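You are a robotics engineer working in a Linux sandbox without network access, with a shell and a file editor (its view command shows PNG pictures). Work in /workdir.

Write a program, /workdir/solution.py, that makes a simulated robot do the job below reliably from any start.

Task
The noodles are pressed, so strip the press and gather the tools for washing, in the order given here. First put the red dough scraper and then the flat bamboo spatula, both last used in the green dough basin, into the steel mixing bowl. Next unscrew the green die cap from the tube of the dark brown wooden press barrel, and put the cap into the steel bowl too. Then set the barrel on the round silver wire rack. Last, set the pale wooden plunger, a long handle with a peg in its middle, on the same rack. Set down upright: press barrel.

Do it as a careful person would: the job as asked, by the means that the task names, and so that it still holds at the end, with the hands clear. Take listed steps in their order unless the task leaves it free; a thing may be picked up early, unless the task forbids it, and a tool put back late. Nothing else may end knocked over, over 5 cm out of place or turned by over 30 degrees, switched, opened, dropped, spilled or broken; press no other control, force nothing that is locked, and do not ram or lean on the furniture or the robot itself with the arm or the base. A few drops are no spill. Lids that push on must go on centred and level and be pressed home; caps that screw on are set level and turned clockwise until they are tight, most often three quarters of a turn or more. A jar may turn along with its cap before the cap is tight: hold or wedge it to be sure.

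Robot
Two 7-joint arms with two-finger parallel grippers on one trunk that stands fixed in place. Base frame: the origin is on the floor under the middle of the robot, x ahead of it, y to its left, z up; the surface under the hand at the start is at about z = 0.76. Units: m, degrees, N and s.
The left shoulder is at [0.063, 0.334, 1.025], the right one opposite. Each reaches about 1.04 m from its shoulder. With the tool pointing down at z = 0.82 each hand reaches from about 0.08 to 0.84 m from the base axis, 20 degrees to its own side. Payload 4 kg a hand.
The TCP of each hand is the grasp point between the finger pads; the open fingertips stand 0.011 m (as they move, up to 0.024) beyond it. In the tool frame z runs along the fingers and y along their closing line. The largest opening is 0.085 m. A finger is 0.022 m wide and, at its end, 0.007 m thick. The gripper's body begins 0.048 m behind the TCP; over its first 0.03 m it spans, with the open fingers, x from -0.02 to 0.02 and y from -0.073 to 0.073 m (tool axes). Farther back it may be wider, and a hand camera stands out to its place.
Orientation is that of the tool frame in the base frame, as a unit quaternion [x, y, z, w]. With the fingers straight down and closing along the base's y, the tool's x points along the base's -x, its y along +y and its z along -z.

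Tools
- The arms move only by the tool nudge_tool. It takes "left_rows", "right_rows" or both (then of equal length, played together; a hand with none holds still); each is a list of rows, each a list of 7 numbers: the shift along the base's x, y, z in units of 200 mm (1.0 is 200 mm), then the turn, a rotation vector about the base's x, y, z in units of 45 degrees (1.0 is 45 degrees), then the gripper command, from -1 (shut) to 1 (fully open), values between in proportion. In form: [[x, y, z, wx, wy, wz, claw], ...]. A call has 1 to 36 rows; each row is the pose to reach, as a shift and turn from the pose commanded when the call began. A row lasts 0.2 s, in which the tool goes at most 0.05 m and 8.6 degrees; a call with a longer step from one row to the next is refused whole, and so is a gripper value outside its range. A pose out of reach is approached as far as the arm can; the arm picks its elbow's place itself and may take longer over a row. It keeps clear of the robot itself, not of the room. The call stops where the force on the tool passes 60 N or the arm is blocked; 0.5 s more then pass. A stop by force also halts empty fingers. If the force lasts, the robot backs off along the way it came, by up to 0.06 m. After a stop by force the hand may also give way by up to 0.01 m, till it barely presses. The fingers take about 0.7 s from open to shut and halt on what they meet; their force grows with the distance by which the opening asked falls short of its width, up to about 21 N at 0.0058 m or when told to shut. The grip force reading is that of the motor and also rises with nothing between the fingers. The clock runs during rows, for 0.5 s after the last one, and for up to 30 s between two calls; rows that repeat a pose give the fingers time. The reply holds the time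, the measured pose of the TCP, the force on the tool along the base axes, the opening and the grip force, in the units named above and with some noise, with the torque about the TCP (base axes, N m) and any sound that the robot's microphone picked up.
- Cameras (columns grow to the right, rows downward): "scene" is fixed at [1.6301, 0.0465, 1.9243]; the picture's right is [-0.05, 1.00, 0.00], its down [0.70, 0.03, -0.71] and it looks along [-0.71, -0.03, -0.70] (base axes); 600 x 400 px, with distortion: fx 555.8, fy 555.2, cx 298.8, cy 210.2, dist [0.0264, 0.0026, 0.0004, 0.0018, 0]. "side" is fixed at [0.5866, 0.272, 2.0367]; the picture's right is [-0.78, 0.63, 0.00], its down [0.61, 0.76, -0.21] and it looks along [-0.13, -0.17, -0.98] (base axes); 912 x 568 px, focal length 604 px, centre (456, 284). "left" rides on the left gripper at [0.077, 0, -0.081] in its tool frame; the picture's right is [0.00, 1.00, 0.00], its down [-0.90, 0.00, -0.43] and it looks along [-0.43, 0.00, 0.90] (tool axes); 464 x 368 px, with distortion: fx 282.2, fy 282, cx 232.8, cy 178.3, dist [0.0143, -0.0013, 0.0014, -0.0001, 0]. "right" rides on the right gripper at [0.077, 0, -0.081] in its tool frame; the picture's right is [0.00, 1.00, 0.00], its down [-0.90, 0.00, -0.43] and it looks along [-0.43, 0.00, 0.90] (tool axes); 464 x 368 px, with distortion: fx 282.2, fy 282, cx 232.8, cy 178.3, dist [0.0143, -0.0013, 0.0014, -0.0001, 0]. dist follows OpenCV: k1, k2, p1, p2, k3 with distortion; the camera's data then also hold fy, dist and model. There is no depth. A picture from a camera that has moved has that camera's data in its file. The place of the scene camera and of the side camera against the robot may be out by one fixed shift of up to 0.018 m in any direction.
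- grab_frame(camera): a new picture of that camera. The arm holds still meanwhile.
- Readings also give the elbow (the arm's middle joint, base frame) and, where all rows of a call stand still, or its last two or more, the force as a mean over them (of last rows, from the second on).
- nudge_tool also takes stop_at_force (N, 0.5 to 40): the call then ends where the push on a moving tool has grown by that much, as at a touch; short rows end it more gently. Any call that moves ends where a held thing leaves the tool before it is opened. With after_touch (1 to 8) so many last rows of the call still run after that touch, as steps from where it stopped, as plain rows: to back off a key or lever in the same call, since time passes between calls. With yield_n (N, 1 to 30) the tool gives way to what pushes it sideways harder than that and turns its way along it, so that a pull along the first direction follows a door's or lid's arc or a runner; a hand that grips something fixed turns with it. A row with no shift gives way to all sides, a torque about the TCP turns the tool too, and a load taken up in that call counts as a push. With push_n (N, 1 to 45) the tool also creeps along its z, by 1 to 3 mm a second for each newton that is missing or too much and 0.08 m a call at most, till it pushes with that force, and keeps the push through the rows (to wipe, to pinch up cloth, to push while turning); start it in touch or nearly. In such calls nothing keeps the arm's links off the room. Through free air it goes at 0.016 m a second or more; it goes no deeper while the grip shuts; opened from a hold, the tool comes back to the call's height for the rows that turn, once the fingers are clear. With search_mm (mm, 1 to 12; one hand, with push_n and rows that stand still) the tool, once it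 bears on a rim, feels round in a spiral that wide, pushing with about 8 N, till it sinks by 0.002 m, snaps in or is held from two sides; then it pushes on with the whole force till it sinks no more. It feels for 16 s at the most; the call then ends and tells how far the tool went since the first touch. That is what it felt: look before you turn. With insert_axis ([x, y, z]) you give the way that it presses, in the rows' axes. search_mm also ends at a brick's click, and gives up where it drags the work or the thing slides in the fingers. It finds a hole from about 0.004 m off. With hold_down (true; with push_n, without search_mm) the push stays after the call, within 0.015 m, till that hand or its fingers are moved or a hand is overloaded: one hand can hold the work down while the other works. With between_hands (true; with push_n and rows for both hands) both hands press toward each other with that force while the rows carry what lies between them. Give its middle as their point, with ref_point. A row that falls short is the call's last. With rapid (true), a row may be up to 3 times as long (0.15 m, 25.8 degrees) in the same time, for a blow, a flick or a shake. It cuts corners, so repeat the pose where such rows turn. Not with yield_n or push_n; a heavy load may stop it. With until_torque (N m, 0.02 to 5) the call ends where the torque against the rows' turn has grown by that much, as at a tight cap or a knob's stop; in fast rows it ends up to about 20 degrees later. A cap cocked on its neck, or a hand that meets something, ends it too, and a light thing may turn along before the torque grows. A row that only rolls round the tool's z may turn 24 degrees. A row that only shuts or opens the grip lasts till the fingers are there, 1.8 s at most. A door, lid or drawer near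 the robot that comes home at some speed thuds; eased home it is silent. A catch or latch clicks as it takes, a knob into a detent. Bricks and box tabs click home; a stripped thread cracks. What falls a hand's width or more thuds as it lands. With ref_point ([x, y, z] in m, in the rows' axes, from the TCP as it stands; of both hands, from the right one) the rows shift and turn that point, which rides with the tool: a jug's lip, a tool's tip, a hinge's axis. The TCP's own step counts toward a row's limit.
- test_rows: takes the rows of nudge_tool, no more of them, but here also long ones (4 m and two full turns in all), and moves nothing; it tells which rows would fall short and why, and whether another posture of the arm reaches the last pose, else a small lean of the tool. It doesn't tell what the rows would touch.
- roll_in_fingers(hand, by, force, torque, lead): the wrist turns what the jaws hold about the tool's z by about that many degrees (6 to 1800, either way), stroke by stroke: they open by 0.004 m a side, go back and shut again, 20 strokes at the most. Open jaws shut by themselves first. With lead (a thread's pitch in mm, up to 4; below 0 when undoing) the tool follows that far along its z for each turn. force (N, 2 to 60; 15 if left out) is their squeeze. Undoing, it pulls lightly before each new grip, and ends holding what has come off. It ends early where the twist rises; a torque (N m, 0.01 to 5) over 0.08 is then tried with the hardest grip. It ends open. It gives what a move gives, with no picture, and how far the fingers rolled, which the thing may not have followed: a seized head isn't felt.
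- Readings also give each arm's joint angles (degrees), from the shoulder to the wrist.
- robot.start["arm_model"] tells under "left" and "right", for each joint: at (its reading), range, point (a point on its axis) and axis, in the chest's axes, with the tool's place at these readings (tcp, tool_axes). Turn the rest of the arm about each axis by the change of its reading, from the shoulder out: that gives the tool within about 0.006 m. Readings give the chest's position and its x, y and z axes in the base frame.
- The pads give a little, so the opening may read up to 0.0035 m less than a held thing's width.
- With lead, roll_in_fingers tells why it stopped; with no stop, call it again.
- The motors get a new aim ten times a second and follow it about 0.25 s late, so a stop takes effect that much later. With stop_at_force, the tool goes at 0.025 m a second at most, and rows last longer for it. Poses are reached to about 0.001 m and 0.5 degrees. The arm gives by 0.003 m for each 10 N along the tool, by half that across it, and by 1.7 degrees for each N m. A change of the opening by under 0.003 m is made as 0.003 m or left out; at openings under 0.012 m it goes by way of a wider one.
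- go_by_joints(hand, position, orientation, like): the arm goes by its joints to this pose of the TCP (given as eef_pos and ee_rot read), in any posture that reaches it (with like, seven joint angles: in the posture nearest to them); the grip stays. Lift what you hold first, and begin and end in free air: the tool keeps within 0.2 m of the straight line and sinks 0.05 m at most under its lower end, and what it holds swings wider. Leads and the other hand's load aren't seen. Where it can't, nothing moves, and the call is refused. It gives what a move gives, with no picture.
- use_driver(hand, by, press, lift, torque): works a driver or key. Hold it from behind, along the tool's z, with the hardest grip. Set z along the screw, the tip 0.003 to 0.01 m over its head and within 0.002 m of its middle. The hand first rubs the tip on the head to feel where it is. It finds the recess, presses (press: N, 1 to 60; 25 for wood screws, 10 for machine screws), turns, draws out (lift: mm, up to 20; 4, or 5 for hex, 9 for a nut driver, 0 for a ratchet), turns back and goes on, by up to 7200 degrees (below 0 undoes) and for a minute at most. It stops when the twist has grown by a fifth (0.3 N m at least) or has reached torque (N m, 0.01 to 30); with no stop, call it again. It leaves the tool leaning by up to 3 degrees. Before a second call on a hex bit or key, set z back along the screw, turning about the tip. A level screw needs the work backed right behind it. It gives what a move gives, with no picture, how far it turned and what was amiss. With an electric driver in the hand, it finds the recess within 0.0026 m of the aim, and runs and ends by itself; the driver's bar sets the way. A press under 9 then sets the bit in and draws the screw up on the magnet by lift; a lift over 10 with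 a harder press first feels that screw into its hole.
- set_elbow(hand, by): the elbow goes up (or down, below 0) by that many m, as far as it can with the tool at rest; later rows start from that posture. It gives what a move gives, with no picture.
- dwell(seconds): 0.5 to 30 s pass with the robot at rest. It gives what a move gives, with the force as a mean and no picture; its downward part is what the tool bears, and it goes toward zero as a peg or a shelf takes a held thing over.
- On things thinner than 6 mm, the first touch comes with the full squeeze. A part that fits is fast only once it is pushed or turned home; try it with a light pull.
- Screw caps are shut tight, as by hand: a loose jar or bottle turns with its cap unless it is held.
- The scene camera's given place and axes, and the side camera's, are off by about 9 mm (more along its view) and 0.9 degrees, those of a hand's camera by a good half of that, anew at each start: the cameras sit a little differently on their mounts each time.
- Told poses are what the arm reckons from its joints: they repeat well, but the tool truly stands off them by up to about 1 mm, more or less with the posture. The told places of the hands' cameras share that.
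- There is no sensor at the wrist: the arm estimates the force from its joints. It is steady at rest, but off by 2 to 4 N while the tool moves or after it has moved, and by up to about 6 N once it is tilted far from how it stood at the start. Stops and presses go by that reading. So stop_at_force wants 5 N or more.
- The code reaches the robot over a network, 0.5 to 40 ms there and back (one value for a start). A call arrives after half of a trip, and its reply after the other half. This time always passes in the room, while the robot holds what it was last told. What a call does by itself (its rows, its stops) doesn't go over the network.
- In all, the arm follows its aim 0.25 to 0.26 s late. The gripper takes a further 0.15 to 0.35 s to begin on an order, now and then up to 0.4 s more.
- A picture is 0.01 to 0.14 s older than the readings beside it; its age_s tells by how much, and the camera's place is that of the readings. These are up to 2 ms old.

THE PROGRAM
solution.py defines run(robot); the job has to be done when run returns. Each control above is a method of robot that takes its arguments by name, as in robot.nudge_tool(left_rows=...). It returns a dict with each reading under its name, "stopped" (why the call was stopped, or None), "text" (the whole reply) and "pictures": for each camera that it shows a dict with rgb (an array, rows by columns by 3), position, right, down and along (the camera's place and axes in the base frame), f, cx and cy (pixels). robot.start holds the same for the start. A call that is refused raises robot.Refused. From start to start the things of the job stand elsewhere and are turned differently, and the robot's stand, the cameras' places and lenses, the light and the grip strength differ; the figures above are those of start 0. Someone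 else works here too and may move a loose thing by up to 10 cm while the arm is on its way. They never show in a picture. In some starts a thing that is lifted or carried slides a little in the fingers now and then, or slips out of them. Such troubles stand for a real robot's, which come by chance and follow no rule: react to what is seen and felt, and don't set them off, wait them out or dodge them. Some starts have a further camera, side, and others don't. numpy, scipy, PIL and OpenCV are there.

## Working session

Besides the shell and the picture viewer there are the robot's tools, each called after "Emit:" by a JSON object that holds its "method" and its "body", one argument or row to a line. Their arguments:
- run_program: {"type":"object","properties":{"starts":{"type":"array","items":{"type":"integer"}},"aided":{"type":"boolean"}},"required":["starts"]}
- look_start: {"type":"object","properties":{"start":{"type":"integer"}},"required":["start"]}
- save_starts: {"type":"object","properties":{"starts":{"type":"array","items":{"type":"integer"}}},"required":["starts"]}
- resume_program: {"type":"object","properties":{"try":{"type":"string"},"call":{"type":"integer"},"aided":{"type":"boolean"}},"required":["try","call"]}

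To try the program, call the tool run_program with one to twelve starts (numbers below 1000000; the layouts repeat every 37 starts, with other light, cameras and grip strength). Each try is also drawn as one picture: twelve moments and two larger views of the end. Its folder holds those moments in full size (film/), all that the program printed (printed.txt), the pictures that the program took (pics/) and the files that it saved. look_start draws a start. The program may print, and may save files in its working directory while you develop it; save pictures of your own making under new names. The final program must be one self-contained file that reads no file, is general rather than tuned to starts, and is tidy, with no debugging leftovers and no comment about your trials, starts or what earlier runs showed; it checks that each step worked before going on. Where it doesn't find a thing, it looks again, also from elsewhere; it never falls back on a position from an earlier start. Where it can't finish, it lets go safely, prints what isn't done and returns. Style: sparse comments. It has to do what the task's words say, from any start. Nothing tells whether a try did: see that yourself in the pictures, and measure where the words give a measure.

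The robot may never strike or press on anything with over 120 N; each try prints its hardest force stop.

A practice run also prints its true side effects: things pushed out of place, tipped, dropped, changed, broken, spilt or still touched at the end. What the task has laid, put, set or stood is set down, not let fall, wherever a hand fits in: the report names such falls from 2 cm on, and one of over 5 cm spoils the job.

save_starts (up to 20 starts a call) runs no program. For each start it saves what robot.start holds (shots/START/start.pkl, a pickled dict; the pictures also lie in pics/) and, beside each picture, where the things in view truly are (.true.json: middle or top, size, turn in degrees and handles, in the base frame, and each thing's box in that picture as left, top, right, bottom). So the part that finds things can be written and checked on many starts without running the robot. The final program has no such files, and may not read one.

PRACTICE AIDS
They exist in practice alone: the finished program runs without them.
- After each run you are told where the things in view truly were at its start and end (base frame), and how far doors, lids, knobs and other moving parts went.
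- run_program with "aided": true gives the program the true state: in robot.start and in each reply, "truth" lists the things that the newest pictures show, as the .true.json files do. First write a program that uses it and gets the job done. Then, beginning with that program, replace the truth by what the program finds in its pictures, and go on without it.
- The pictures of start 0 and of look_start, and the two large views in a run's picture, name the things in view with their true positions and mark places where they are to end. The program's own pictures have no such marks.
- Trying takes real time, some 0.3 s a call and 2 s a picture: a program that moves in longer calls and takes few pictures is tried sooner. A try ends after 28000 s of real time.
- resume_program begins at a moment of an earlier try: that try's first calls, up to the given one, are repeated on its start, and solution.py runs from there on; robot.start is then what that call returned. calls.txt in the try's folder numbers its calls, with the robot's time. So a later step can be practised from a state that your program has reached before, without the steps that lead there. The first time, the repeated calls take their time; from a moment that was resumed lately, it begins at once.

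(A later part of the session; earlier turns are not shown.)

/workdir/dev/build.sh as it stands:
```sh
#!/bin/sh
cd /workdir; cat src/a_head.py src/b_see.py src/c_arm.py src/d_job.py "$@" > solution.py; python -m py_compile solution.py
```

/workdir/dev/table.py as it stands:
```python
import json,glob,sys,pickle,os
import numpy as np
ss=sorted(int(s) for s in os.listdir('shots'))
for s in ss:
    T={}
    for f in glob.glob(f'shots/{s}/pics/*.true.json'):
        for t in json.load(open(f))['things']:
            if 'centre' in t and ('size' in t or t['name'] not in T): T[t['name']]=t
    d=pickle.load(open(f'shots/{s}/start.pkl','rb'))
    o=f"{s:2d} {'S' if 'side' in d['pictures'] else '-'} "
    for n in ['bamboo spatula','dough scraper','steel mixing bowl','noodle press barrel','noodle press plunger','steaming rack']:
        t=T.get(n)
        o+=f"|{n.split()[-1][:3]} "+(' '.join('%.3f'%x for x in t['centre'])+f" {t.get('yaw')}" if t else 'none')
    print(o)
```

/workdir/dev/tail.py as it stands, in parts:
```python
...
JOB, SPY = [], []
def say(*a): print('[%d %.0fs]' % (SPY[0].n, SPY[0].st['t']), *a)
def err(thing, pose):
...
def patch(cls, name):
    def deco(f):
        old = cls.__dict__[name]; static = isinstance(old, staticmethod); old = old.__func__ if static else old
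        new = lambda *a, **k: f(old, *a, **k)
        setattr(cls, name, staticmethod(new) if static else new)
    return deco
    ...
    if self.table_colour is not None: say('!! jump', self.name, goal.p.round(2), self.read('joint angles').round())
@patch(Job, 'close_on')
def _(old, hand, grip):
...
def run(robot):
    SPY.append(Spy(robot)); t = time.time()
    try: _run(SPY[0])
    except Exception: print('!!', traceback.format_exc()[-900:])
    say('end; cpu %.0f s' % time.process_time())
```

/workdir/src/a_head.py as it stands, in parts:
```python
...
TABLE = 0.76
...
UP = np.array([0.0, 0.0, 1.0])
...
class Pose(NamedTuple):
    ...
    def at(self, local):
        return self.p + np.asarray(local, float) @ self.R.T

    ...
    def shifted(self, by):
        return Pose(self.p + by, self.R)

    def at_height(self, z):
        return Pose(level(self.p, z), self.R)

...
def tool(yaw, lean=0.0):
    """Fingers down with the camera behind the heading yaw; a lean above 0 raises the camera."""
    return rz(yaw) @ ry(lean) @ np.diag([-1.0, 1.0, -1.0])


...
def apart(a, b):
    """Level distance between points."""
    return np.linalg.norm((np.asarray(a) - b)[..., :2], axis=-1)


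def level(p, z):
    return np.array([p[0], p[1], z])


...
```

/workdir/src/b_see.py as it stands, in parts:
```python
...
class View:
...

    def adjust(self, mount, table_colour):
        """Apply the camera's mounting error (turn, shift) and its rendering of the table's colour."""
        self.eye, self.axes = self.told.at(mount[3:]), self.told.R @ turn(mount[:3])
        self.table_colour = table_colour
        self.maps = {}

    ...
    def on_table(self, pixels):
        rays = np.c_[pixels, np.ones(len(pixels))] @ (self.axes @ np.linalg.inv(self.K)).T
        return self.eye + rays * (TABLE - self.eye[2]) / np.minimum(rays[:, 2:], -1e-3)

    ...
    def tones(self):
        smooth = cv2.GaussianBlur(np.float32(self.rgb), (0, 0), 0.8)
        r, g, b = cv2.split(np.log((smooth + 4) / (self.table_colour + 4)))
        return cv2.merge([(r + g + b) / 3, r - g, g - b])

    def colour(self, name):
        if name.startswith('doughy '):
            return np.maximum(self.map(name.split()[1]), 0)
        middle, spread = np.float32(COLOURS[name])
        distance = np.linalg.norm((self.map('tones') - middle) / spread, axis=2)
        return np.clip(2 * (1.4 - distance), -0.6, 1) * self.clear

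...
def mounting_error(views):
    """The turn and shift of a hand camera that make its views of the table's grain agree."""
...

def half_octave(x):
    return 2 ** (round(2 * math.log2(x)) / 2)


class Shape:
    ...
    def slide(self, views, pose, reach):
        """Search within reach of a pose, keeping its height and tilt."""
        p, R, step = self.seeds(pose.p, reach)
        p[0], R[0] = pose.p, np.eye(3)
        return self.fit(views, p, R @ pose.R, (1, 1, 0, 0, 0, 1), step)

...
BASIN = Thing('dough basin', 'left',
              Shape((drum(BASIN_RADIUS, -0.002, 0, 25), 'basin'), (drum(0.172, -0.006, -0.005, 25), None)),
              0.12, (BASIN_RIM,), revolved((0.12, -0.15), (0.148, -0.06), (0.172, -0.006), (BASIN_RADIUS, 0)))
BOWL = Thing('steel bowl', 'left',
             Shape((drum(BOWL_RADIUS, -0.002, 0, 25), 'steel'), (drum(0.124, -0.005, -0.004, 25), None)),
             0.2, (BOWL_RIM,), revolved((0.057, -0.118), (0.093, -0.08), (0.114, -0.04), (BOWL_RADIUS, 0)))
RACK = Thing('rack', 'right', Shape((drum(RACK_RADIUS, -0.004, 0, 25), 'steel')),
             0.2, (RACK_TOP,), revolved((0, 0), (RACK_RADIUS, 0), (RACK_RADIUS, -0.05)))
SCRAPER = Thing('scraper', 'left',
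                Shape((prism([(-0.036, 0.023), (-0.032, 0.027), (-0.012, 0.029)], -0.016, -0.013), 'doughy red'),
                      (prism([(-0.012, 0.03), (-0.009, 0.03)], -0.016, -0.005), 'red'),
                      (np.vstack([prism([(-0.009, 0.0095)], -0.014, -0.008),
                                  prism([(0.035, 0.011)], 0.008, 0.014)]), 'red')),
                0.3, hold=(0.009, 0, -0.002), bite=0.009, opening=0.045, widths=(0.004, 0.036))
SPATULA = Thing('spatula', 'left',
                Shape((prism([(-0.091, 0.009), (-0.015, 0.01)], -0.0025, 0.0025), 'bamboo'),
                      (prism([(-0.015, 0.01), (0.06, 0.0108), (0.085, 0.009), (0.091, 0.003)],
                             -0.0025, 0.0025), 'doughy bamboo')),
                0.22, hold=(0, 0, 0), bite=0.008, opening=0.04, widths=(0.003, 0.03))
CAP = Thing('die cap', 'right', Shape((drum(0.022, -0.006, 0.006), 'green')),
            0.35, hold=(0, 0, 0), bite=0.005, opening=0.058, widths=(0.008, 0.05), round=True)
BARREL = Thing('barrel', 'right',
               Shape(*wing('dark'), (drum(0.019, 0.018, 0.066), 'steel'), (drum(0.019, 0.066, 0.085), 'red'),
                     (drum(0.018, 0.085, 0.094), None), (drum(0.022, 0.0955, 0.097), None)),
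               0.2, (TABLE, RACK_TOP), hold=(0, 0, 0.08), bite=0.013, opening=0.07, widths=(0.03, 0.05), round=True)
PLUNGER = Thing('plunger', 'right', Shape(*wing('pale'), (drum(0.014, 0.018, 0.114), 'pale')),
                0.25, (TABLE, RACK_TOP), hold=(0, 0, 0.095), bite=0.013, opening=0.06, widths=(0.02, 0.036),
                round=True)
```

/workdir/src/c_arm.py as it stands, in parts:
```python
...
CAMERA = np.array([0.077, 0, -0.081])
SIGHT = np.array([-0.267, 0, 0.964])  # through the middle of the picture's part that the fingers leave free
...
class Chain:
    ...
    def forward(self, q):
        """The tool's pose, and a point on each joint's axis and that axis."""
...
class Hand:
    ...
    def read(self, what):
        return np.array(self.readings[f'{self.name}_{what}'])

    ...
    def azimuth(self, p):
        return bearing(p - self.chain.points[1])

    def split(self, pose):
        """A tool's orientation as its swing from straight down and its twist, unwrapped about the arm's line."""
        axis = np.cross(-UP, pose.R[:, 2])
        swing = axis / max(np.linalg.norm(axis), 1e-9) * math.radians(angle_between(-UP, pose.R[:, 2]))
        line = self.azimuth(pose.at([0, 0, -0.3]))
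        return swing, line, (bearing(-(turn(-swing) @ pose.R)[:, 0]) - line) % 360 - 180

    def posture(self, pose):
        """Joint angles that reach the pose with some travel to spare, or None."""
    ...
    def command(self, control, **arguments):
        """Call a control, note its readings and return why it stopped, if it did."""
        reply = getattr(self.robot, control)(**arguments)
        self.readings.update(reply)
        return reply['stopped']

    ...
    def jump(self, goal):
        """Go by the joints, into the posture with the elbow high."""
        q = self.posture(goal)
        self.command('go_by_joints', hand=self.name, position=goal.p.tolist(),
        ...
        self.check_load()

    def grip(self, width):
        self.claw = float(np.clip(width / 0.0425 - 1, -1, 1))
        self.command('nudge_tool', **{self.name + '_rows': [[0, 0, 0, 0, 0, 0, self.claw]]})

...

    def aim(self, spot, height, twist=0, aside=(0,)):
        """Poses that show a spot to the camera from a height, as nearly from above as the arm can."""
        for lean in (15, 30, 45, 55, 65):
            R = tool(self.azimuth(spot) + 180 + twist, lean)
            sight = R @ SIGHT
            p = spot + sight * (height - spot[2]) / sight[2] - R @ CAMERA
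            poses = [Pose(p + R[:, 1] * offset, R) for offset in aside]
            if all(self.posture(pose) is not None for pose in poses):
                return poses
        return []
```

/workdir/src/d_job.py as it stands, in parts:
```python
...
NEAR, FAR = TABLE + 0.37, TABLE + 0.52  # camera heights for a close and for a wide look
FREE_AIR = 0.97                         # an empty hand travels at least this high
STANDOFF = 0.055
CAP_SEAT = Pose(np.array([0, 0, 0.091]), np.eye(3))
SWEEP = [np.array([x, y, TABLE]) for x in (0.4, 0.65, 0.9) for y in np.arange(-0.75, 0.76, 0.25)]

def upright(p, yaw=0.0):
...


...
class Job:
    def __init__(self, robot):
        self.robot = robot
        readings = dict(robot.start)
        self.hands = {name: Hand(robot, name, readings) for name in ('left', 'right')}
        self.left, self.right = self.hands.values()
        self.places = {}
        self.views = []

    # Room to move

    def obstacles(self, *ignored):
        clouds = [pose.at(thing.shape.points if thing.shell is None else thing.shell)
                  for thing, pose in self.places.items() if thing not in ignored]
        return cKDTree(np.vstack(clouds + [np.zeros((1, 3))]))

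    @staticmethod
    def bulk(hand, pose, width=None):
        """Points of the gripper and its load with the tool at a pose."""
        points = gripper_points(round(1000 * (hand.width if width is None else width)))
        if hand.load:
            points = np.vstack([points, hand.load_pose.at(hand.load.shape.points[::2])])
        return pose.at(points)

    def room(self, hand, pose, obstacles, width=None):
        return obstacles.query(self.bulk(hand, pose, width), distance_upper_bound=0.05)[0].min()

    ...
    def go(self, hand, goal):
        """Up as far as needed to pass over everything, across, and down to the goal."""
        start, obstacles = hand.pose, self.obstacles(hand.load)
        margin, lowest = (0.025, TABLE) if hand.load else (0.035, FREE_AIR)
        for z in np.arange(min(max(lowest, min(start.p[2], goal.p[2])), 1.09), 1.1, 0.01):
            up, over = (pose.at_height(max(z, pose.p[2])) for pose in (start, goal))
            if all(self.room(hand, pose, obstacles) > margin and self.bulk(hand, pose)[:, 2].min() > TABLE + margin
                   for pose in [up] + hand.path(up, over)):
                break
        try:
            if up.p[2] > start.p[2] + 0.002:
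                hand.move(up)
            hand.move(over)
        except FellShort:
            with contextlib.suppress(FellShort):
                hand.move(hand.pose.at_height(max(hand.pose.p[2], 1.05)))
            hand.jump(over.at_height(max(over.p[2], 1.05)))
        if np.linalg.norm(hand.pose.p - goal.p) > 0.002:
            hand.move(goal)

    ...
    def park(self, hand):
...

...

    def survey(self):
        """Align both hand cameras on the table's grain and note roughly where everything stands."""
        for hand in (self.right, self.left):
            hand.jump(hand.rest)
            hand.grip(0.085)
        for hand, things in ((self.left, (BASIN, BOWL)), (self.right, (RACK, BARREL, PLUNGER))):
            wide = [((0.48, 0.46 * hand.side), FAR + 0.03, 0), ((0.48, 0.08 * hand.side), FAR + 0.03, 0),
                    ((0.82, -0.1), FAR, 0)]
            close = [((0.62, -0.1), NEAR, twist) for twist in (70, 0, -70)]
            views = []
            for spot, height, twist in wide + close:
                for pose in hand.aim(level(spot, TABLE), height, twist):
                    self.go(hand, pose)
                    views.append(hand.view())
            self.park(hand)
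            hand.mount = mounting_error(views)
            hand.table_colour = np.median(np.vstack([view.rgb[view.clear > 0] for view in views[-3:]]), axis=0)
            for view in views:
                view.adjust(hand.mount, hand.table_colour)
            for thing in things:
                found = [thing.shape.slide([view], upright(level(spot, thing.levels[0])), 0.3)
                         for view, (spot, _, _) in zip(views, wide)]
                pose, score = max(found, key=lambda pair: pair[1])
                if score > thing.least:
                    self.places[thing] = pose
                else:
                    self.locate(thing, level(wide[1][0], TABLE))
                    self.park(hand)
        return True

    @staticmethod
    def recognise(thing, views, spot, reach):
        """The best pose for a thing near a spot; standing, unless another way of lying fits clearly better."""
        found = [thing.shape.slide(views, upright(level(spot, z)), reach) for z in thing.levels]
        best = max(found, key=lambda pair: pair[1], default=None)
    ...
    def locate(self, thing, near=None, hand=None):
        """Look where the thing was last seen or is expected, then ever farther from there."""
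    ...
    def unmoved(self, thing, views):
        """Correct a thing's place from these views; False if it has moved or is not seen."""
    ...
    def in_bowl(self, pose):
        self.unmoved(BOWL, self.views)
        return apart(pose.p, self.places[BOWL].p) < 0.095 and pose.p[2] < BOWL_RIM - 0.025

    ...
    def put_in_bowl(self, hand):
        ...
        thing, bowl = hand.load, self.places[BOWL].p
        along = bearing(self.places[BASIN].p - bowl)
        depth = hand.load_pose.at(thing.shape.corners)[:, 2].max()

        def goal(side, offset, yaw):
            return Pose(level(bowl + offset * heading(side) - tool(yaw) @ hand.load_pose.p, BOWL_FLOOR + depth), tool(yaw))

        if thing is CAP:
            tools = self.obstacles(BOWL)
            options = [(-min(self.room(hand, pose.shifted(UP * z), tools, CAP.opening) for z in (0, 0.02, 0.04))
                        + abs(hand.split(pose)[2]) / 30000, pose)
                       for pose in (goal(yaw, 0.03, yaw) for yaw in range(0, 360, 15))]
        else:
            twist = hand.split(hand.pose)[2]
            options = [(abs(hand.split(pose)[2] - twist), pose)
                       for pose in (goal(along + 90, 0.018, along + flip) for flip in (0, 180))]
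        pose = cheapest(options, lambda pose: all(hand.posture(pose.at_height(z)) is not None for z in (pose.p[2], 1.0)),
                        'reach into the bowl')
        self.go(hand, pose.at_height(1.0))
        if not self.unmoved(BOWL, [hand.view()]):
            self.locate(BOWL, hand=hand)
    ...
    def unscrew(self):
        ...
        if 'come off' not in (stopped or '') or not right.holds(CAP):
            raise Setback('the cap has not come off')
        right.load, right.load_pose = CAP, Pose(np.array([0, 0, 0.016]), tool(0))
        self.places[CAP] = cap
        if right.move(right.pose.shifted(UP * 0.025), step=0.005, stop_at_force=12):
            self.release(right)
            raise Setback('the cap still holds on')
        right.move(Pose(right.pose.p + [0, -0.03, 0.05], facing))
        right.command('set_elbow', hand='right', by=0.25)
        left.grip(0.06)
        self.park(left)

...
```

```bash
cd /workdir; python - <<'EOF'
s=open('src/b_see.py').read()
s=s.replace('''def half_octave(x):''','''def table_colour(views, beyond):
    """The table's colour in these views, taken where it is mostly bare: beyond some x."""
    samples = []
    for view in views:
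        v, u = np.nonzero(view.clear)
        samples.append(view.rgb[v, u][view.on_table(np.c_[u, v])[:, 0] > beyond])
    return np.median(np.vstack(samples), axis=0)


def half_octave(x):''')
s=s.replace("def adjust(self, mount, table_colour):","def adjust(self, mount, white):").replace("self.table_colour = table_colour","self.white = white").replace("(self.table_colour + 4)","(self.white + 4)")
s=s.replace('''"""Apply the camera's mounting error (turn, shift) and its rendering of the table's colour."""''','''"""Apply the camera's mounting error (turn, shift), and the table's colour as its white point."""''')
open('src/b_see.py','w').write(s)

s=open('src/c_arm.py').read()
s=s.replace("table_colour","white")
a=s.index("    def aim(self")
s=s[:a]+'''    def viewpoint(self, spot, height, twist, lean, aside=0.0, orbit=0.0):
        R = tool(self.azimuth(spot) + 180 + twist, lean)
        distance = (spot[2] - height) / (R @ SIGHT)[2]
        R = tool(self.azimuth(spot) + 180 + twist, lean + orbit)
        return Pose(spot + R @ ([0, aside, 0] - SIGHT * distance - CAMERA), R)

    def aim(self, spot, height, count=1, twist=0):
        """One to three poses that show a spot to the camera from a height, as nearly from above as may be."""
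        for lean, orbit in itertools.product((15, 30, 45, 55, 65), (-22, 22)):
            offsets = [(0, 0)] if count == 1 else [(-0.06, 0), (0.06, 0), (0, orbit)][:count]
            poses = [self.viewpoint(spot, height, twist, lean, *offset) for offset in offsets]
            if all(self.posture(pose) is not None for pose in poses):
                return poses
        return []
'''
s=s.replace('''    def grip(self, width):''','''    def raise_elbow(self):
        q = self.posture(self.pose)
        sag = 0 if q is None else self.chain.forward(q)[1][3, 2] - self.read('elbow')[2]
        if sag > 0.06:
            self.command('set_elbow', hand=self.name, by=float(sag))

    def grip(self, width):''')
open('src/c_arm.py','w').write(s)

s=open('src/d_job.py').read()
a=s.index("    def survey(self):"); b=s.index("    @staticmethod\n    def recognise")
s=s[:a]+'''    def survey(self):
        for hand in (self.right, self.left):
            hand.jump(hand.rest)
            hand.grip(0.085)
        self.look_over(self.left, (BASIN, BOWL), [(0.46, 0.46), (0.46, 0.08)])
        self.look_over(self.right, (RACK, BARREL, PLUNGER), [(0.55, -0.48), (0.5, -0.12), (0.88, -0.12)])
        return True

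    def look_over(self, hand, things, spots):
        """Align a hand's camera on the table's grain, and note where things stand in its part of the table."""
        wide = [(spot, view) for spot in spots for view in self.look(hand, level(spot, TABLE), FAR + 0.03)]
        close = [view for twist in (60, 0, -60) for view in self.look(hand, MIDDLE, NEAR, twist=twist)]
        self.park(hand)
        hand.mount = mounting_error([view for _, view in wide] + close)
        hand.white = table_colour(close, MIDDLE[0])
        for _, view in wide:
            view.adjust(hand.mount, hand.white)
        for thing in things:
            found = [thing.shape.slide([view], upright(level(spot, thing.levels[0])), 0.3) for spot, view in wide]
            pose, score = max(found, key=lambda pair: pair[1])
            if score > thing.least:
                self.places[thing] = pose
            else:
                self.locate(thing, pose.p)
                self.park(hand)

    def look(self, hand, spot, height, count=1, twist=0):
        self.views = []
        for pose in hand.aim(spot, height, count, twist):
            self.go(hand, pose)
            self.views.append(hand.view())
        return self.views

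'''+s[b:]
s=s.replace('''            self.views = []
            for pose in hand.aim(spot, height, aside=(-0.06, 0.06) if thing.hold else (0,)):
                self.go(hand, pose)
                self.views.append(hand.view())
            if not self.views:
                continue
''','''            count = 1 if not thing.hold else 2 if thing.levels or height == FAR else 3
            if not self.look(hand, spot, height, count):
                continue
''')
s=s.replace('''STANDOFF = 0.055
''','''STANDOFF = 0.055
MIDDLE = np.array([0.62, -0.03, TABLE])
''')
s=s.replace('''        self.unmoved(BOWL, self.views)
        return apart''','''        if apart(pose.p, self.places[BOWL].p) < 0.21:
            self.unmoved(BOWL, self.views)
        return apart''')
s=s.replace('''            hand.jump(over.at_height(max(over.p[2], 1.05)))
''','''            hand.jump(over.at_height(max(over.p[2], 1.05)))
        hand.raise_elbow()
''')
s=s.replace('''        right.command('set_elbow', hand='right', by=0.25)
''','''        right.raise_elbow()
''')
s=s.replace('''            tools = self.obstacles(BOWL)
            options = [(-min(self.room(hand, pose.shifted(UP * z), tools, CAP.opening) for z in (0, 0.02, 0.04))
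                        + abs(hand.split(pose)[2]) / 30000, pose)
                       for pose in (goal(yaw, 0.03, yaw) for yaw in range(0, 360, 15))]
''','''            scraper, spatula = (self.places[other].at(other.shape.points) for other in (SCRAPER, SPATULA))
            options = [(abs(hand.split(pose)[2]) / 50000 - apart(spatula, pose.p).min()
                        - apart(scraper, pose.p).min() / 2, pose)
                       for pose in (goal(yaw, 0.033, yaw) for yaw in range(0, 360, 15))]
''')
open('src/d_job.py','w').write(s)
s=open('dev/tail.py').read()
s=s.replace("table_colour","white")
s=s.replace('''@patch(Job, 'close_on')''','''@patch(Hand, 'raise_elbow')
def _(old, self):
    n = SPY[0].n; q = self.read('joint angles').round(); old(self)
    if SPY[0].n > n: say('  elbow', self.name, q, self.read('joint angles').round())
@patch(Job, 'close_on')''')
open('dev/tail.py','w').write(s)
EOF
dev/build.sh dev/tail.py; python dev/table.py | head -50
```

```text
 0 S |spa 0.307 0.461 0.855 99.0|scr 0.480 0.538 0.860 -142.0|bow 0.390 0.150 0.822 -90.0|bar 0.487 -0.154 0.807 -154.0|plu 0.935 -0.013 0.817 -118.0|rac 0.550 -0.450 0.786 -90.0
 1 S |spa 0.407 0.361 0.855 99.0|scr 0.580 0.438 0.860 -142.0|bow 0.490 0.050 0.822 -90.0|bar 0.550 -0.230 0.807 0.0|plu 0.878 -0.088 0.817 57.0|rac none
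 2 S |spa 0.307 0.361 0.855 99.0|scr 0.479 0.438 0.860 -142.0|bow 0.390 0.050 0.822 -90.0|bar 0.603 -0.164 0.807 104.0|plu 0.852 -0.126 0.817 -94.0|rac none
 3 S |spa 0.257 0.411 0.855 99.0|scr 0.430 0.488 0.860 -142.0|bow 0.340 0.100 0.822 -90.0|bar 0.529 -0.157 0.807 -19.0|plu 0.880 -0.178 0.817 -121.0|rac none
 4 S |spa 0.357 0.411 0.855 99.0|scr 0.529 0.488 0.860 -142.0|bow 0.440 0.100 0.822 -90.0|bar 0.553 -0.219 0.807 -165.0|plu 0.963 0.020 0.817 -159.0|rac none
 5 S |spa 0.307 0.361 0.855 99.0|scr 0.480 0.438 0.860 -142.0|bow 0.390 0.050 0.822 -90.0|bar 0.583 -0.206 0.807 175.0|plu 0.904 -0.153 0.817 0.0|rac 0.503 -0.546 0.786 78.0
 6 S |spa 0.407 0.461 0.855 99.0|scr 0.579 0.538 0.860 -142.0|bow 0.490 0.150 0.822 -90.0|bar 0.589 -0.144 0.807 1.0|plu 0.945 -0.064 0.817 28.0|rac 0.595 -0.457 0.786 79.0
 7 S |spa 0.357 0.411 0.855 99.0|scr 0.529 0.488 0.860 -142.0|bow 0.440 0.100 0.822 -90.0|bar 0.500 -0.180 0.807 0.0|plu 0.857 -0.305 0.817 177.0|rac 0.491 -0.459 0.786 92.0
 8 S |spa 0.357 0.411 0.855 99.0|scr 0.530 0.488 0.860 -142.0|bow 0.440 0.100 0.822 -90.0|bar 0.399 -0.244 0.807 -177.0|plu 0.901 -0.153 0.817 -126.0|rac none
 9 S |spa 0.307 0.461 0.855 99.0|scr 0.480 0.538 0.860 -142.0|bow 0.390 0.150 0.822 -90.0|bar 0.526 -0.205 0.807 -180.0|plu 0.967 -0.057 0.817 -6.0|rac 0.424 -0.481 0.786 171.0
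10 S |spa 0.407 0.361 0.855 99.0|scr 0.580 0.438 0.860 -142.0|bow 0.490 0.050 0.822 -90.0|bar 0.638 -0.171 0.807 -174.0|plu 0.928 -0.170 0.817 139.0|rac none
11 S |spa 0.257 0.411 0.855 99.0|scr 0.429 0.488 0.860 -142.0|bow 0.309 0.093 0.822 180.0|bar 0.539 -0.042 0.807 -83.0|plu 0.964 -0.082 0.817 87.0|rac 0.516 -0.490 0.786 9.0
12 S |spa 0.257 0.411 0.855 99.0|scr 0.430 0.488 0.860 -142.0|bow 0.340 0.100 0.822 -90.0|bar 0.500 -0.187 0.807 8.0|plu 0.723 -0.133 0.817 -93.0|rac none
13 S |spa 0.357 0.411 0.855 99.0|scr 0.530 0.488 0.860 -142.0|bow 0.440 0.100 0.822 -90.0|bar 0.621 -0.139 0.807 -10.0|plu 0.950 -0.242 0.817 13.0|rac 0.468 -0.519 0.786 -10.0
14 S |spa 0.307 0.461 0.855 99.0|scr 0.479 0.538 0.860 -142.0|bow 0.390 0.150 0.822 -90.0|bar 0.621 -0.034 0.807 101.0|plu 0.927 0.023 0.817 80.0|rac none
15 S |spa 0.257 0.411 0.855 99.0|scr 0.430 0.488 0.860 -142.0|bow 0.340 0.100 0.822 -90.0|bar 0.462 -0.225 0.807 -10.0|plu 0.873 -0.092 0.817 124.0|rac 0.460 -0.538 0.786 91.0
16 S |spa 0.357 0.411 0.855 99.0|scr 0.530 0.488 0.860 -142.0|bow 0.440 0.100 0.822 -90.0|bar 0.575 -0.129 0.807 8.0|plu 0.993 -0.193 0.817 43.0|rac 0.573 -0.476 0.786 -79.0
17 S |spa 0.307 0.461 0.855 99.0|scr 0.480 0.538 0.860 -142.0|bow 0.390 0.150 0.822 -90.0|bar 0.559 -0.112 0.807 -133.0|plu 0.937 -0.174 0.817 18.0|rac none
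18 S |spa 0.407 0.361 0.855 99.0|scr 0.580 0.438 0.860 -142.0|bow 0.490 0.050 0.822 -90.0|bar 0.644 -0.228 0.807 -175.0|plu 0.926 -0.078 0.817 118.0|rac none
19 S |spa 0.407 0.361 0.855 99.0|scr 0.580 0.438 0.860 -142.0|bow 0.490 0.050 0.822 -90.0|bar 0.500 -0.240 0.807 -11.0|plu 0.915 -0.140 0.817 10.0|rac none
20 S |spa 0.307 0.461 0.855 99.0|scr 0.479 0.538 0.860 -142.0|bow 0.390 0.150 0.822 -90.0|bar 0.503 -0.106 0.807 24.0|plu 0.870 -0.120 0.817 -86.0|rac 0.534 -0.446 0.786 90.0
21 S |spa 0.357 0.411 0.855 99.0|scr 0.530 0.488 0.860 -142.0|bow 0.440 0.100 0.822 -90.0|bar 0.618 -0.163 0.807 -156.0|plu 0.908 -0.046 0.817 -36.0|rac 0.653 -0.539 0.786 7.0
22 S |spa 0.407 0.461 0.855 99.0|scr 0.580 0.538 0.860 -142.0|bow 0.468 0.138 0.822 -179.0|bar 0.581 -0.176 0.807 174.0|plu 0.877 -0.215 0.817 -168.0|rac none
23 S |spa 0.307 0.361 0.855 99.0|scr 0.480 0.438 0.860 -142.0|bow 0.390 0.050 0.822 -90.0|bar 0.497 -0.249 0.807 -177.0|plu 0.882 -0.124 0.817 95.0|rac none
24 S |spa 0.357 0.511 0.855 99.0|scr 0.530 0.588 0.860 -142.0|bow 0.440 0.200 0.822 -90.0|bar 0.569 -0.056 0.807 -13.0|plu 0.907 -0.058 0.817 32.0|rac none
25 S |spa 0.407 0.461 0.855 99.0|scr 0.580 0.538 0.860 -142.0|bow 0.490 0.150 0.822 -90.0|bar 0.591 -0.144 0.807 -178.0|plu 0.843 0.002 0.817 91.0|rac none
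26 S |spa 0.257 0.511 0.855 99.0|scr 0.430 0.588 0.860 -142.0|bow 0.340 0.200 0.822 -90.0|bar 0.523 -0.117 0.807 -179.0|plu 0.954 -0.069 0.817 -54.0|rac none
27 S |spa 0.407 0.361 0.855 99.0|scr 0.579 0.438 0.860 -142.0|bow 0.490 0.050 0.822 -90.0|bar 0.544 -0.218 0.807 1.0|plu 0.940 -0.168 0.817 -3.0|rac none
28 S |spa 0.357 0.411 0.855 99.0|scr 0.530 0.488 0.860 -142.0|bow 0.440 0.100 0.822 -90.0|bar 0.533 -0.244 0.807 -5.0|plu 0.871 -0.245 0.817 -5.0|rac none
29 S |spa 0.257 0.511 0.855 99.0|scr 0.429 0.588 0.860 -142.0|bow 0.340 0.200 0.822 -90.0|bar 0.491 -0.089 0.807 -28.0|plu 0.905 -0.096 0.817 -70.0|rac none
30 S |spa 0.257 0.411 0.855 99.0|scr 0.430 0.488 0.860 -142.0|bow 0.340 0.100 0.822 -90.0|bar 0.470 -0.182 0.807 165.0|plu 0.878 -0.019 0.817 -71.0|rac none
31 S |spa 0.357 0.411 0.855 99.0|scr 0.530 0.488 0.860 -142.0|bow 0.440 0.100 0.822 -90.0|bar 0.533 -0.241 0.807 -164.0|plu 0.974 -0.185 0.817 -33.0|rac none
32 S |spa 0.457 0.461 0.855 99.0|scr 0.630 0.538 0.860 -142.0|bow 0.540 0.150 0.822 -90.0|bar 0.600 -0.130 0.807 0.0|plu 0.996 -0.030 0.817 -167.0|rac none
33 S |spa 0.357 0.411 0.855 99.0|scr 0.530 0.488 0.860 -142.0|bow 0.440 0.100 0.822 -90.0|bar 0.538 -0.159 0.807 7.0|plu 0.981 -0.072 0.817 -137.0|rac 0.546 -0.467 0.786 82.0
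34 S |spa 0.257 0.311 0.855 99.0|scr 0.430 0.388 0.860 -142.0|bow 0.340 0.000 0.822 -90.0|bar 0.400 -0.280 0.807 0.0|plu 0.803 -0.254 0.817 166.0|rac 0.443 -0.588 0.786 13.0
35 S |spa 0.307 0.461 0.855 99.0|scr 0.480 0.538 0.860 -142.0|bow 0.390 0.150 0.822 -90.0|bar 0.528 -0.114 0.807 3.0|plu 0.754 0.026 0.817 -84.0|rac 0.438 -0.457 0.786 106.0
36 S |spa 0.307 0.461 0.855 99.0|scr 0.479 0.538 0.860 -142.0|bow 0.390 0.150 0.822 -90.0|bar 0.524 -0.149 0.807 2.0|plu 0.946 -0.014 0.817 -113.0|rac none
```

```bash
cd /workdir; python - <<'EOF'
s=open('dev/tail.py').read()
s=s.replace("def say(*a): print('[%d %.0fs]' % (SPY[0].n, SPY[0].st['t']), *a)","""_print = print
def say(*a):
    with open('debug.txt', 'a') as f: _print('[%d %.0fs]' % (SPY[0].n, SPY[0].st['t']), *a, file=f)
def print(*a): say('>>', *a); _print(*a)""")
s=s.replace("    say('end; cpu","    print('calls', SPY[0].n, 'end; cpu")
open('dev/tail.py','w').write(s)
EOF
dev/build.sh dev/tail.py
```

```text
(no output)
```

Emit:
{"method": "run_program", "body": {
  "starts": [11,14,26,32,34,35],
  "aided": true
}}

```text
start 11: the program ran to its end; ended at 369 s after 210 calls; force stops 0; side effects: none; picture: runs/010_start11/film.png
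truly, at the start (base frame, m): dough scraper middle [0.429, 0.488, 0.86], turned -142.0 degrees; steel mixing bowl middle [0.309, 0.093, 0.822], turned 180.0 degrees; bamboo spatula middle [0.257, 0.411, 0.855], turned 99.0 degrees; noodle press barrel middle [0.539, -0.042, 0.807], turned -83.0 degrees; die cap middle [0.539, -0.042, 0.851], turned -83.0 degrees; steaming rack top [0.516, -0.49, 0.81], turned 9.0 degrees; noodle press plunger middle [0.964, -0.082, 0.817], turned 87.0 degrees; dough basin middle [0.35, 0.443, 0.835], turned -90.0 degrees; steaming rack middle [0.516, -0.49, 0.786], turned 9.0 degrees; cassava dough middle [0.347, 0.436, 0.809]; top mesh mat of the pile middle [0.635, 0.279, 0.765], its own corners [[0.518, 0.417, 0.765], [0.525, 0.167, 0.764], [0.765, 0.168, 0.764], [0.802, 0.381, 0.765]], 100% lying open
truly, at the end (base frame, m): dough scraper middle [0.282, 0.093, 0.773], turned 83.0 degrees; steel mixing bowl middle [0.307, 0.086, 0.822], turned 178.0 degrees; bamboo spatula middle [0.305, 0.095, 0.804], turned 91.0 degrees; noodle press barrel middle [0.462, -0.49, 0.857], turned -93.0 degrees; die cap middle [0.339, 0.078, 0.77], turned -122.0 degrees; steaming rack top [0.516, -0.49, 0.81], turned 9.0 degrees; noodle press plunger middle [0.572, -0.496, 0.867], turned 83.0 degrees; dough basin middle [0.35, 0.443, 0.835], turned -90.0 degrees; cassava dough middle [0.346, 0.436, 0.809]; steaming rack middle [0.516, -0.49, 0.786], turned 9.0 degrees
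All done.
calls 210 end; cpu 28 s

start 14: the program ran to its end; ended at 370 s after 204 calls; force stops 0; side effects: none; picture: runs/010_start14/film.png
truly, at the start (base frame, m): dough scraper middle [0.479, 0.538, 0.86], turned -142.0 degrees; steel mixing bowl middle [0.39, 0.15, 0.822], turned -90.0 degrees; bamboo spatula middle [0.307, 0.461, 0.855], turned 99.0 degrees; noodle press barrel middle [0.621, -0.034, 0.807], turned 101.0 degrees; die cap middle [0.621, -0.034, 0.851], turned 101.0 degrees; steaming rack top [0.597, -0.456, 0.81], turned -87.0 degrees; noodle press plunger middle [0.927, 0.023, 0.817], turned 80.0 degrees
truly, at the end (base frame, m): dough scraper middle [0.37, 0.155, 0.773], turned 89.0 degrees; steel mixing bowl middle [0.39, 0.151, 0.822], turned -90.0 degrees; bamboo spatula middle [0.372, 0.148, 0.81], turned 88.0 degrees; noodle press barrel middle [0.542, -0.455, 0.857], turned 87.0 degrees; die cap middle [0.423, 0.15, 0.77], turned -107.0 degrees; steaming rack top [0.597, -0.456, 0.81], turned -87.0 degrees; noodle press plunger middle [0.651, -0.459, 0.867], turned 87.0 degrees; dough basin middle [0.4, 0.493, 0.835], turned -90.0 degrees; cassava dough middle [0.397, 0.487, 0.808]; steaming rack middle [0.597, -0.456, 0.786], turned -87.0 degrees
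All done.
calls 204 end; cpu 27 s

start 26: the program ran to its end; ended at 359 s after 207 calls; force stops 0; side effects: none; picture: runs/010_start26/film.png
truly, at the start (base frame, m): dough scraper middle [0.43, 0.588, 0.86], turned -142.0 degrees; steel mixing bowl middle [0.34, 0.2, 0.822], turned -90.0 degrees; bamboo spatula middle [0.257, 0.511, 0.855], turned 99.0 degrees; noodle press barrel middle [0.523, -0.117, 0.807], turned -179.0 degrees; die cap middle [0.523, -0.117, 0.851], turned -179.0 degrees; steaming rack top [0.538, -0.412, 0.81], turned -99.0 degrees; noodle press plunger middle [0.954, -0.069, 0.817], turned -54.0 degrees
truly, at the end (base frame, m): dough scraper middle [0.322, 0.204, 0.773], turned 90.0 degrees; steel mixing bowl middle [0.34, 0.2, 0.822], turned -90.0 degrees; bamboo spatula middle [0.343, 0.198, 0.804], turned 91.0 degrees; noodle press barrel middle [0.483, -0.416, 0.857], turned 93.0 degrees; die cap middle [0.374, 0.201, 0.77], turned 156.0 degrees; steaming rack top [0.538, -0.412, 0.81], turned -99.0 degrees; noodle press plunger middle [0.593, -0.408, 0.867], turned -87.0 degrees; dough basin middle [0.35, 0.543, 0.835], turned -90.0 degrees; cassava dough middle [0.347, 0.536, 0.809]; steaming rack middle [0.538, -0.412, 0.786], turned -99.0 degrees; raw noodle nest middle [0.457, -0.728, 0.77]
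All done.
calls 207 end; cpu 27 s

start 32: the program ran to its end; ended at 355 s after 210 calls; force stops 0; side effects: none; picture: runs/010_start32/film.png
truly, at the start (base frame, m): dough scraper middle [0.63, 0.538, 0.86], turned -142.0 degrees; steel mixing bowl middle [0.54, 0.15, 0.822], turned -90.0 degrees; bamboo spatula middle [0.457, 0.461, 0.855], turned 99.0 degrees; noodle press barrel middle [0.6, -0.13, 0.807], turned 0.0 degrees; die cap middle [0.6, -0.13, 0.851], turned 0.0 degrees; steaming rack top [0.689, -0.412, 0.81], turned -13.0 degrees; noodle press plunger middle [0.996, -0.03, 0.817], turned -167.0 degrees; dough basin middle [0.55, 0.493, 0.835], turned -90.0 degrees; cassava dough middle [0.547, 0.486, 0.809]
truly, at the end (base frame, m): dough scraper middle [0.523, 0.154, 0.779], turned 88.0 degrees; steel mixing bowl middle [0.54, 0.15, 0.822], turned -90.0 degrees; bamboo spatula middle [0.53, 0.151, 0.805], turned 86.0 degrees; noodle press barrel middle [0.638, -0.432, 0.857], turned -72.0 degrees; die cap middle [0.494, 0.129, 0.79], turned -103.0 degrees; steaming rack top [0.689, -0.412, 0.81], turned -13.0 degrees; noodle press plunger middle [0.742, -0.395, 0.867], turned 108.0 degrees; dough basin middle [0.55, 0.493, 0.835], turned -90.0 degrees; cassava dough middle [0.547, 0.486, 0.809]
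All done.
calls 210 end; cpu 28 s

start 34: the program ran to its end; ended at 356 s after 206 calls; force stops 0; side effects: none; picture: runs/010_start34/film.png
truly, at the start (base frame, m): dough scraper middle [0.43, 0.388, 0.86], turned -142.0 degrees; steel mixing bowl middle [0.34, 0.0, 0.822], turned -90.0 degrees; bamboo spatula middle [0.257, 0.311, 0.855], turned 99.0 degrees; noodle press barrel middle [0.4, -0.28, 0.807], turned 0.0 degrees; die cap middle [0.4, -0.28, 0.851], turned 0.0 degrees; steaming rack top [0.443, -0.588, 0.81], turned 13.0 degrees; noodle press plunger middle [0.803, -0.254, 0.817], turned 166.0 degrees; steaming rack middle [0.443, -0.588, 0.786], turned 13.0 degrees
truly, at the end (base frame, m): dough scraper middle [0.32, 0.021, 0.773], turned 87.0 degrees; steel mixing bowl middle [0.337, 0.012, 0.822], turned -92.0 degrees; bamboo spatula middle [0.326, 0.002, 0.805], turned 91.0 degrees; noodle press barrel middle [0.391, -0.595, 0.857], turned -82.0 degrees; die cap middle [0.366, 0.021, 0.775], turned -34.0 degrees; steaming rack top [0.443, -0.588, 0.81], turned 13.0 degrees; noodle press plunger middle [0.498, -0.578, 0.867], turned 98.0 degrees; steaming rack middle [0.443, -0.588, 0.786], turned 13.0 degrees; dough basin middle [0.35, 0.343, 0.835], turned -90.0 degrees; cassava dough middle [0.347, 0.337, 0.808]
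All done.
calls 206 end; cpu 28 s

start 35: the program ran to its end; ended at 325 s after 186 calls; force stops 0; side effects: none; picture: runs/010_start35/film.png
truly, at the start (base frame, m): dough scraper middle [0.48, 0.538, 0.86], turned -142.0 degrees; steel mixing bowl middle [0.39, 0.15, 0.822], turned -90.0 degrees; bamboo spatula middle [0.307, 0.461, 0.855], turned 99.0 degrees; noodle press barrel middle [0.528, -0.114, 0.807], turned 3.0 degrees; die cap middle [0.528, -0.114, 0.851], turned 3.0 degrees; steaming rack top [0.438, -0.457, 0.81], turned 106.0 degrees; noodle press plunger middle [0.754, 0.026, 0.817], turned -84.0 degrees; steaming rack middle [0.438, -0.457, 0.786], turned 106.0 degrees; dough basin middle [0.4, 0.493, 0.835], turned -90.0 degrees; cassava dough middle [0.397, 0.486, 0.809]
truly, at the end (base frame, m): dough scraper middle [0.367, 0.154, 0.773], turned 92.0 degrees; steel mixing bowl middle [0.39, 0.15, 0.822], turned -90.0 degrees; bamboo spatula middle [0.388, 0.15, 0.804], turned 94.0 degrees; noodle press barrel middle [0.387, -0.439, 0.857], turned -105.0 degrees; die cap middle [0.419, 0.15, 0.77], turned -25.0 degrees; steaming rack top [0.438, -0.457, 0.81], turned 106.0 degrees; noodle press plunger middle [0.49, -0.473, 0.867], turned -105.0 degrees; dough basin middle [0.4, 0.493, 0.835], turned -90.0 degrees; cassava dough middle [0.397, 0.486, 0.809]; steaming rack middle [0.438, -0.457, 0.786], turned 106.0 degrees
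All done.
calls 186 end; cpu 25 s
```

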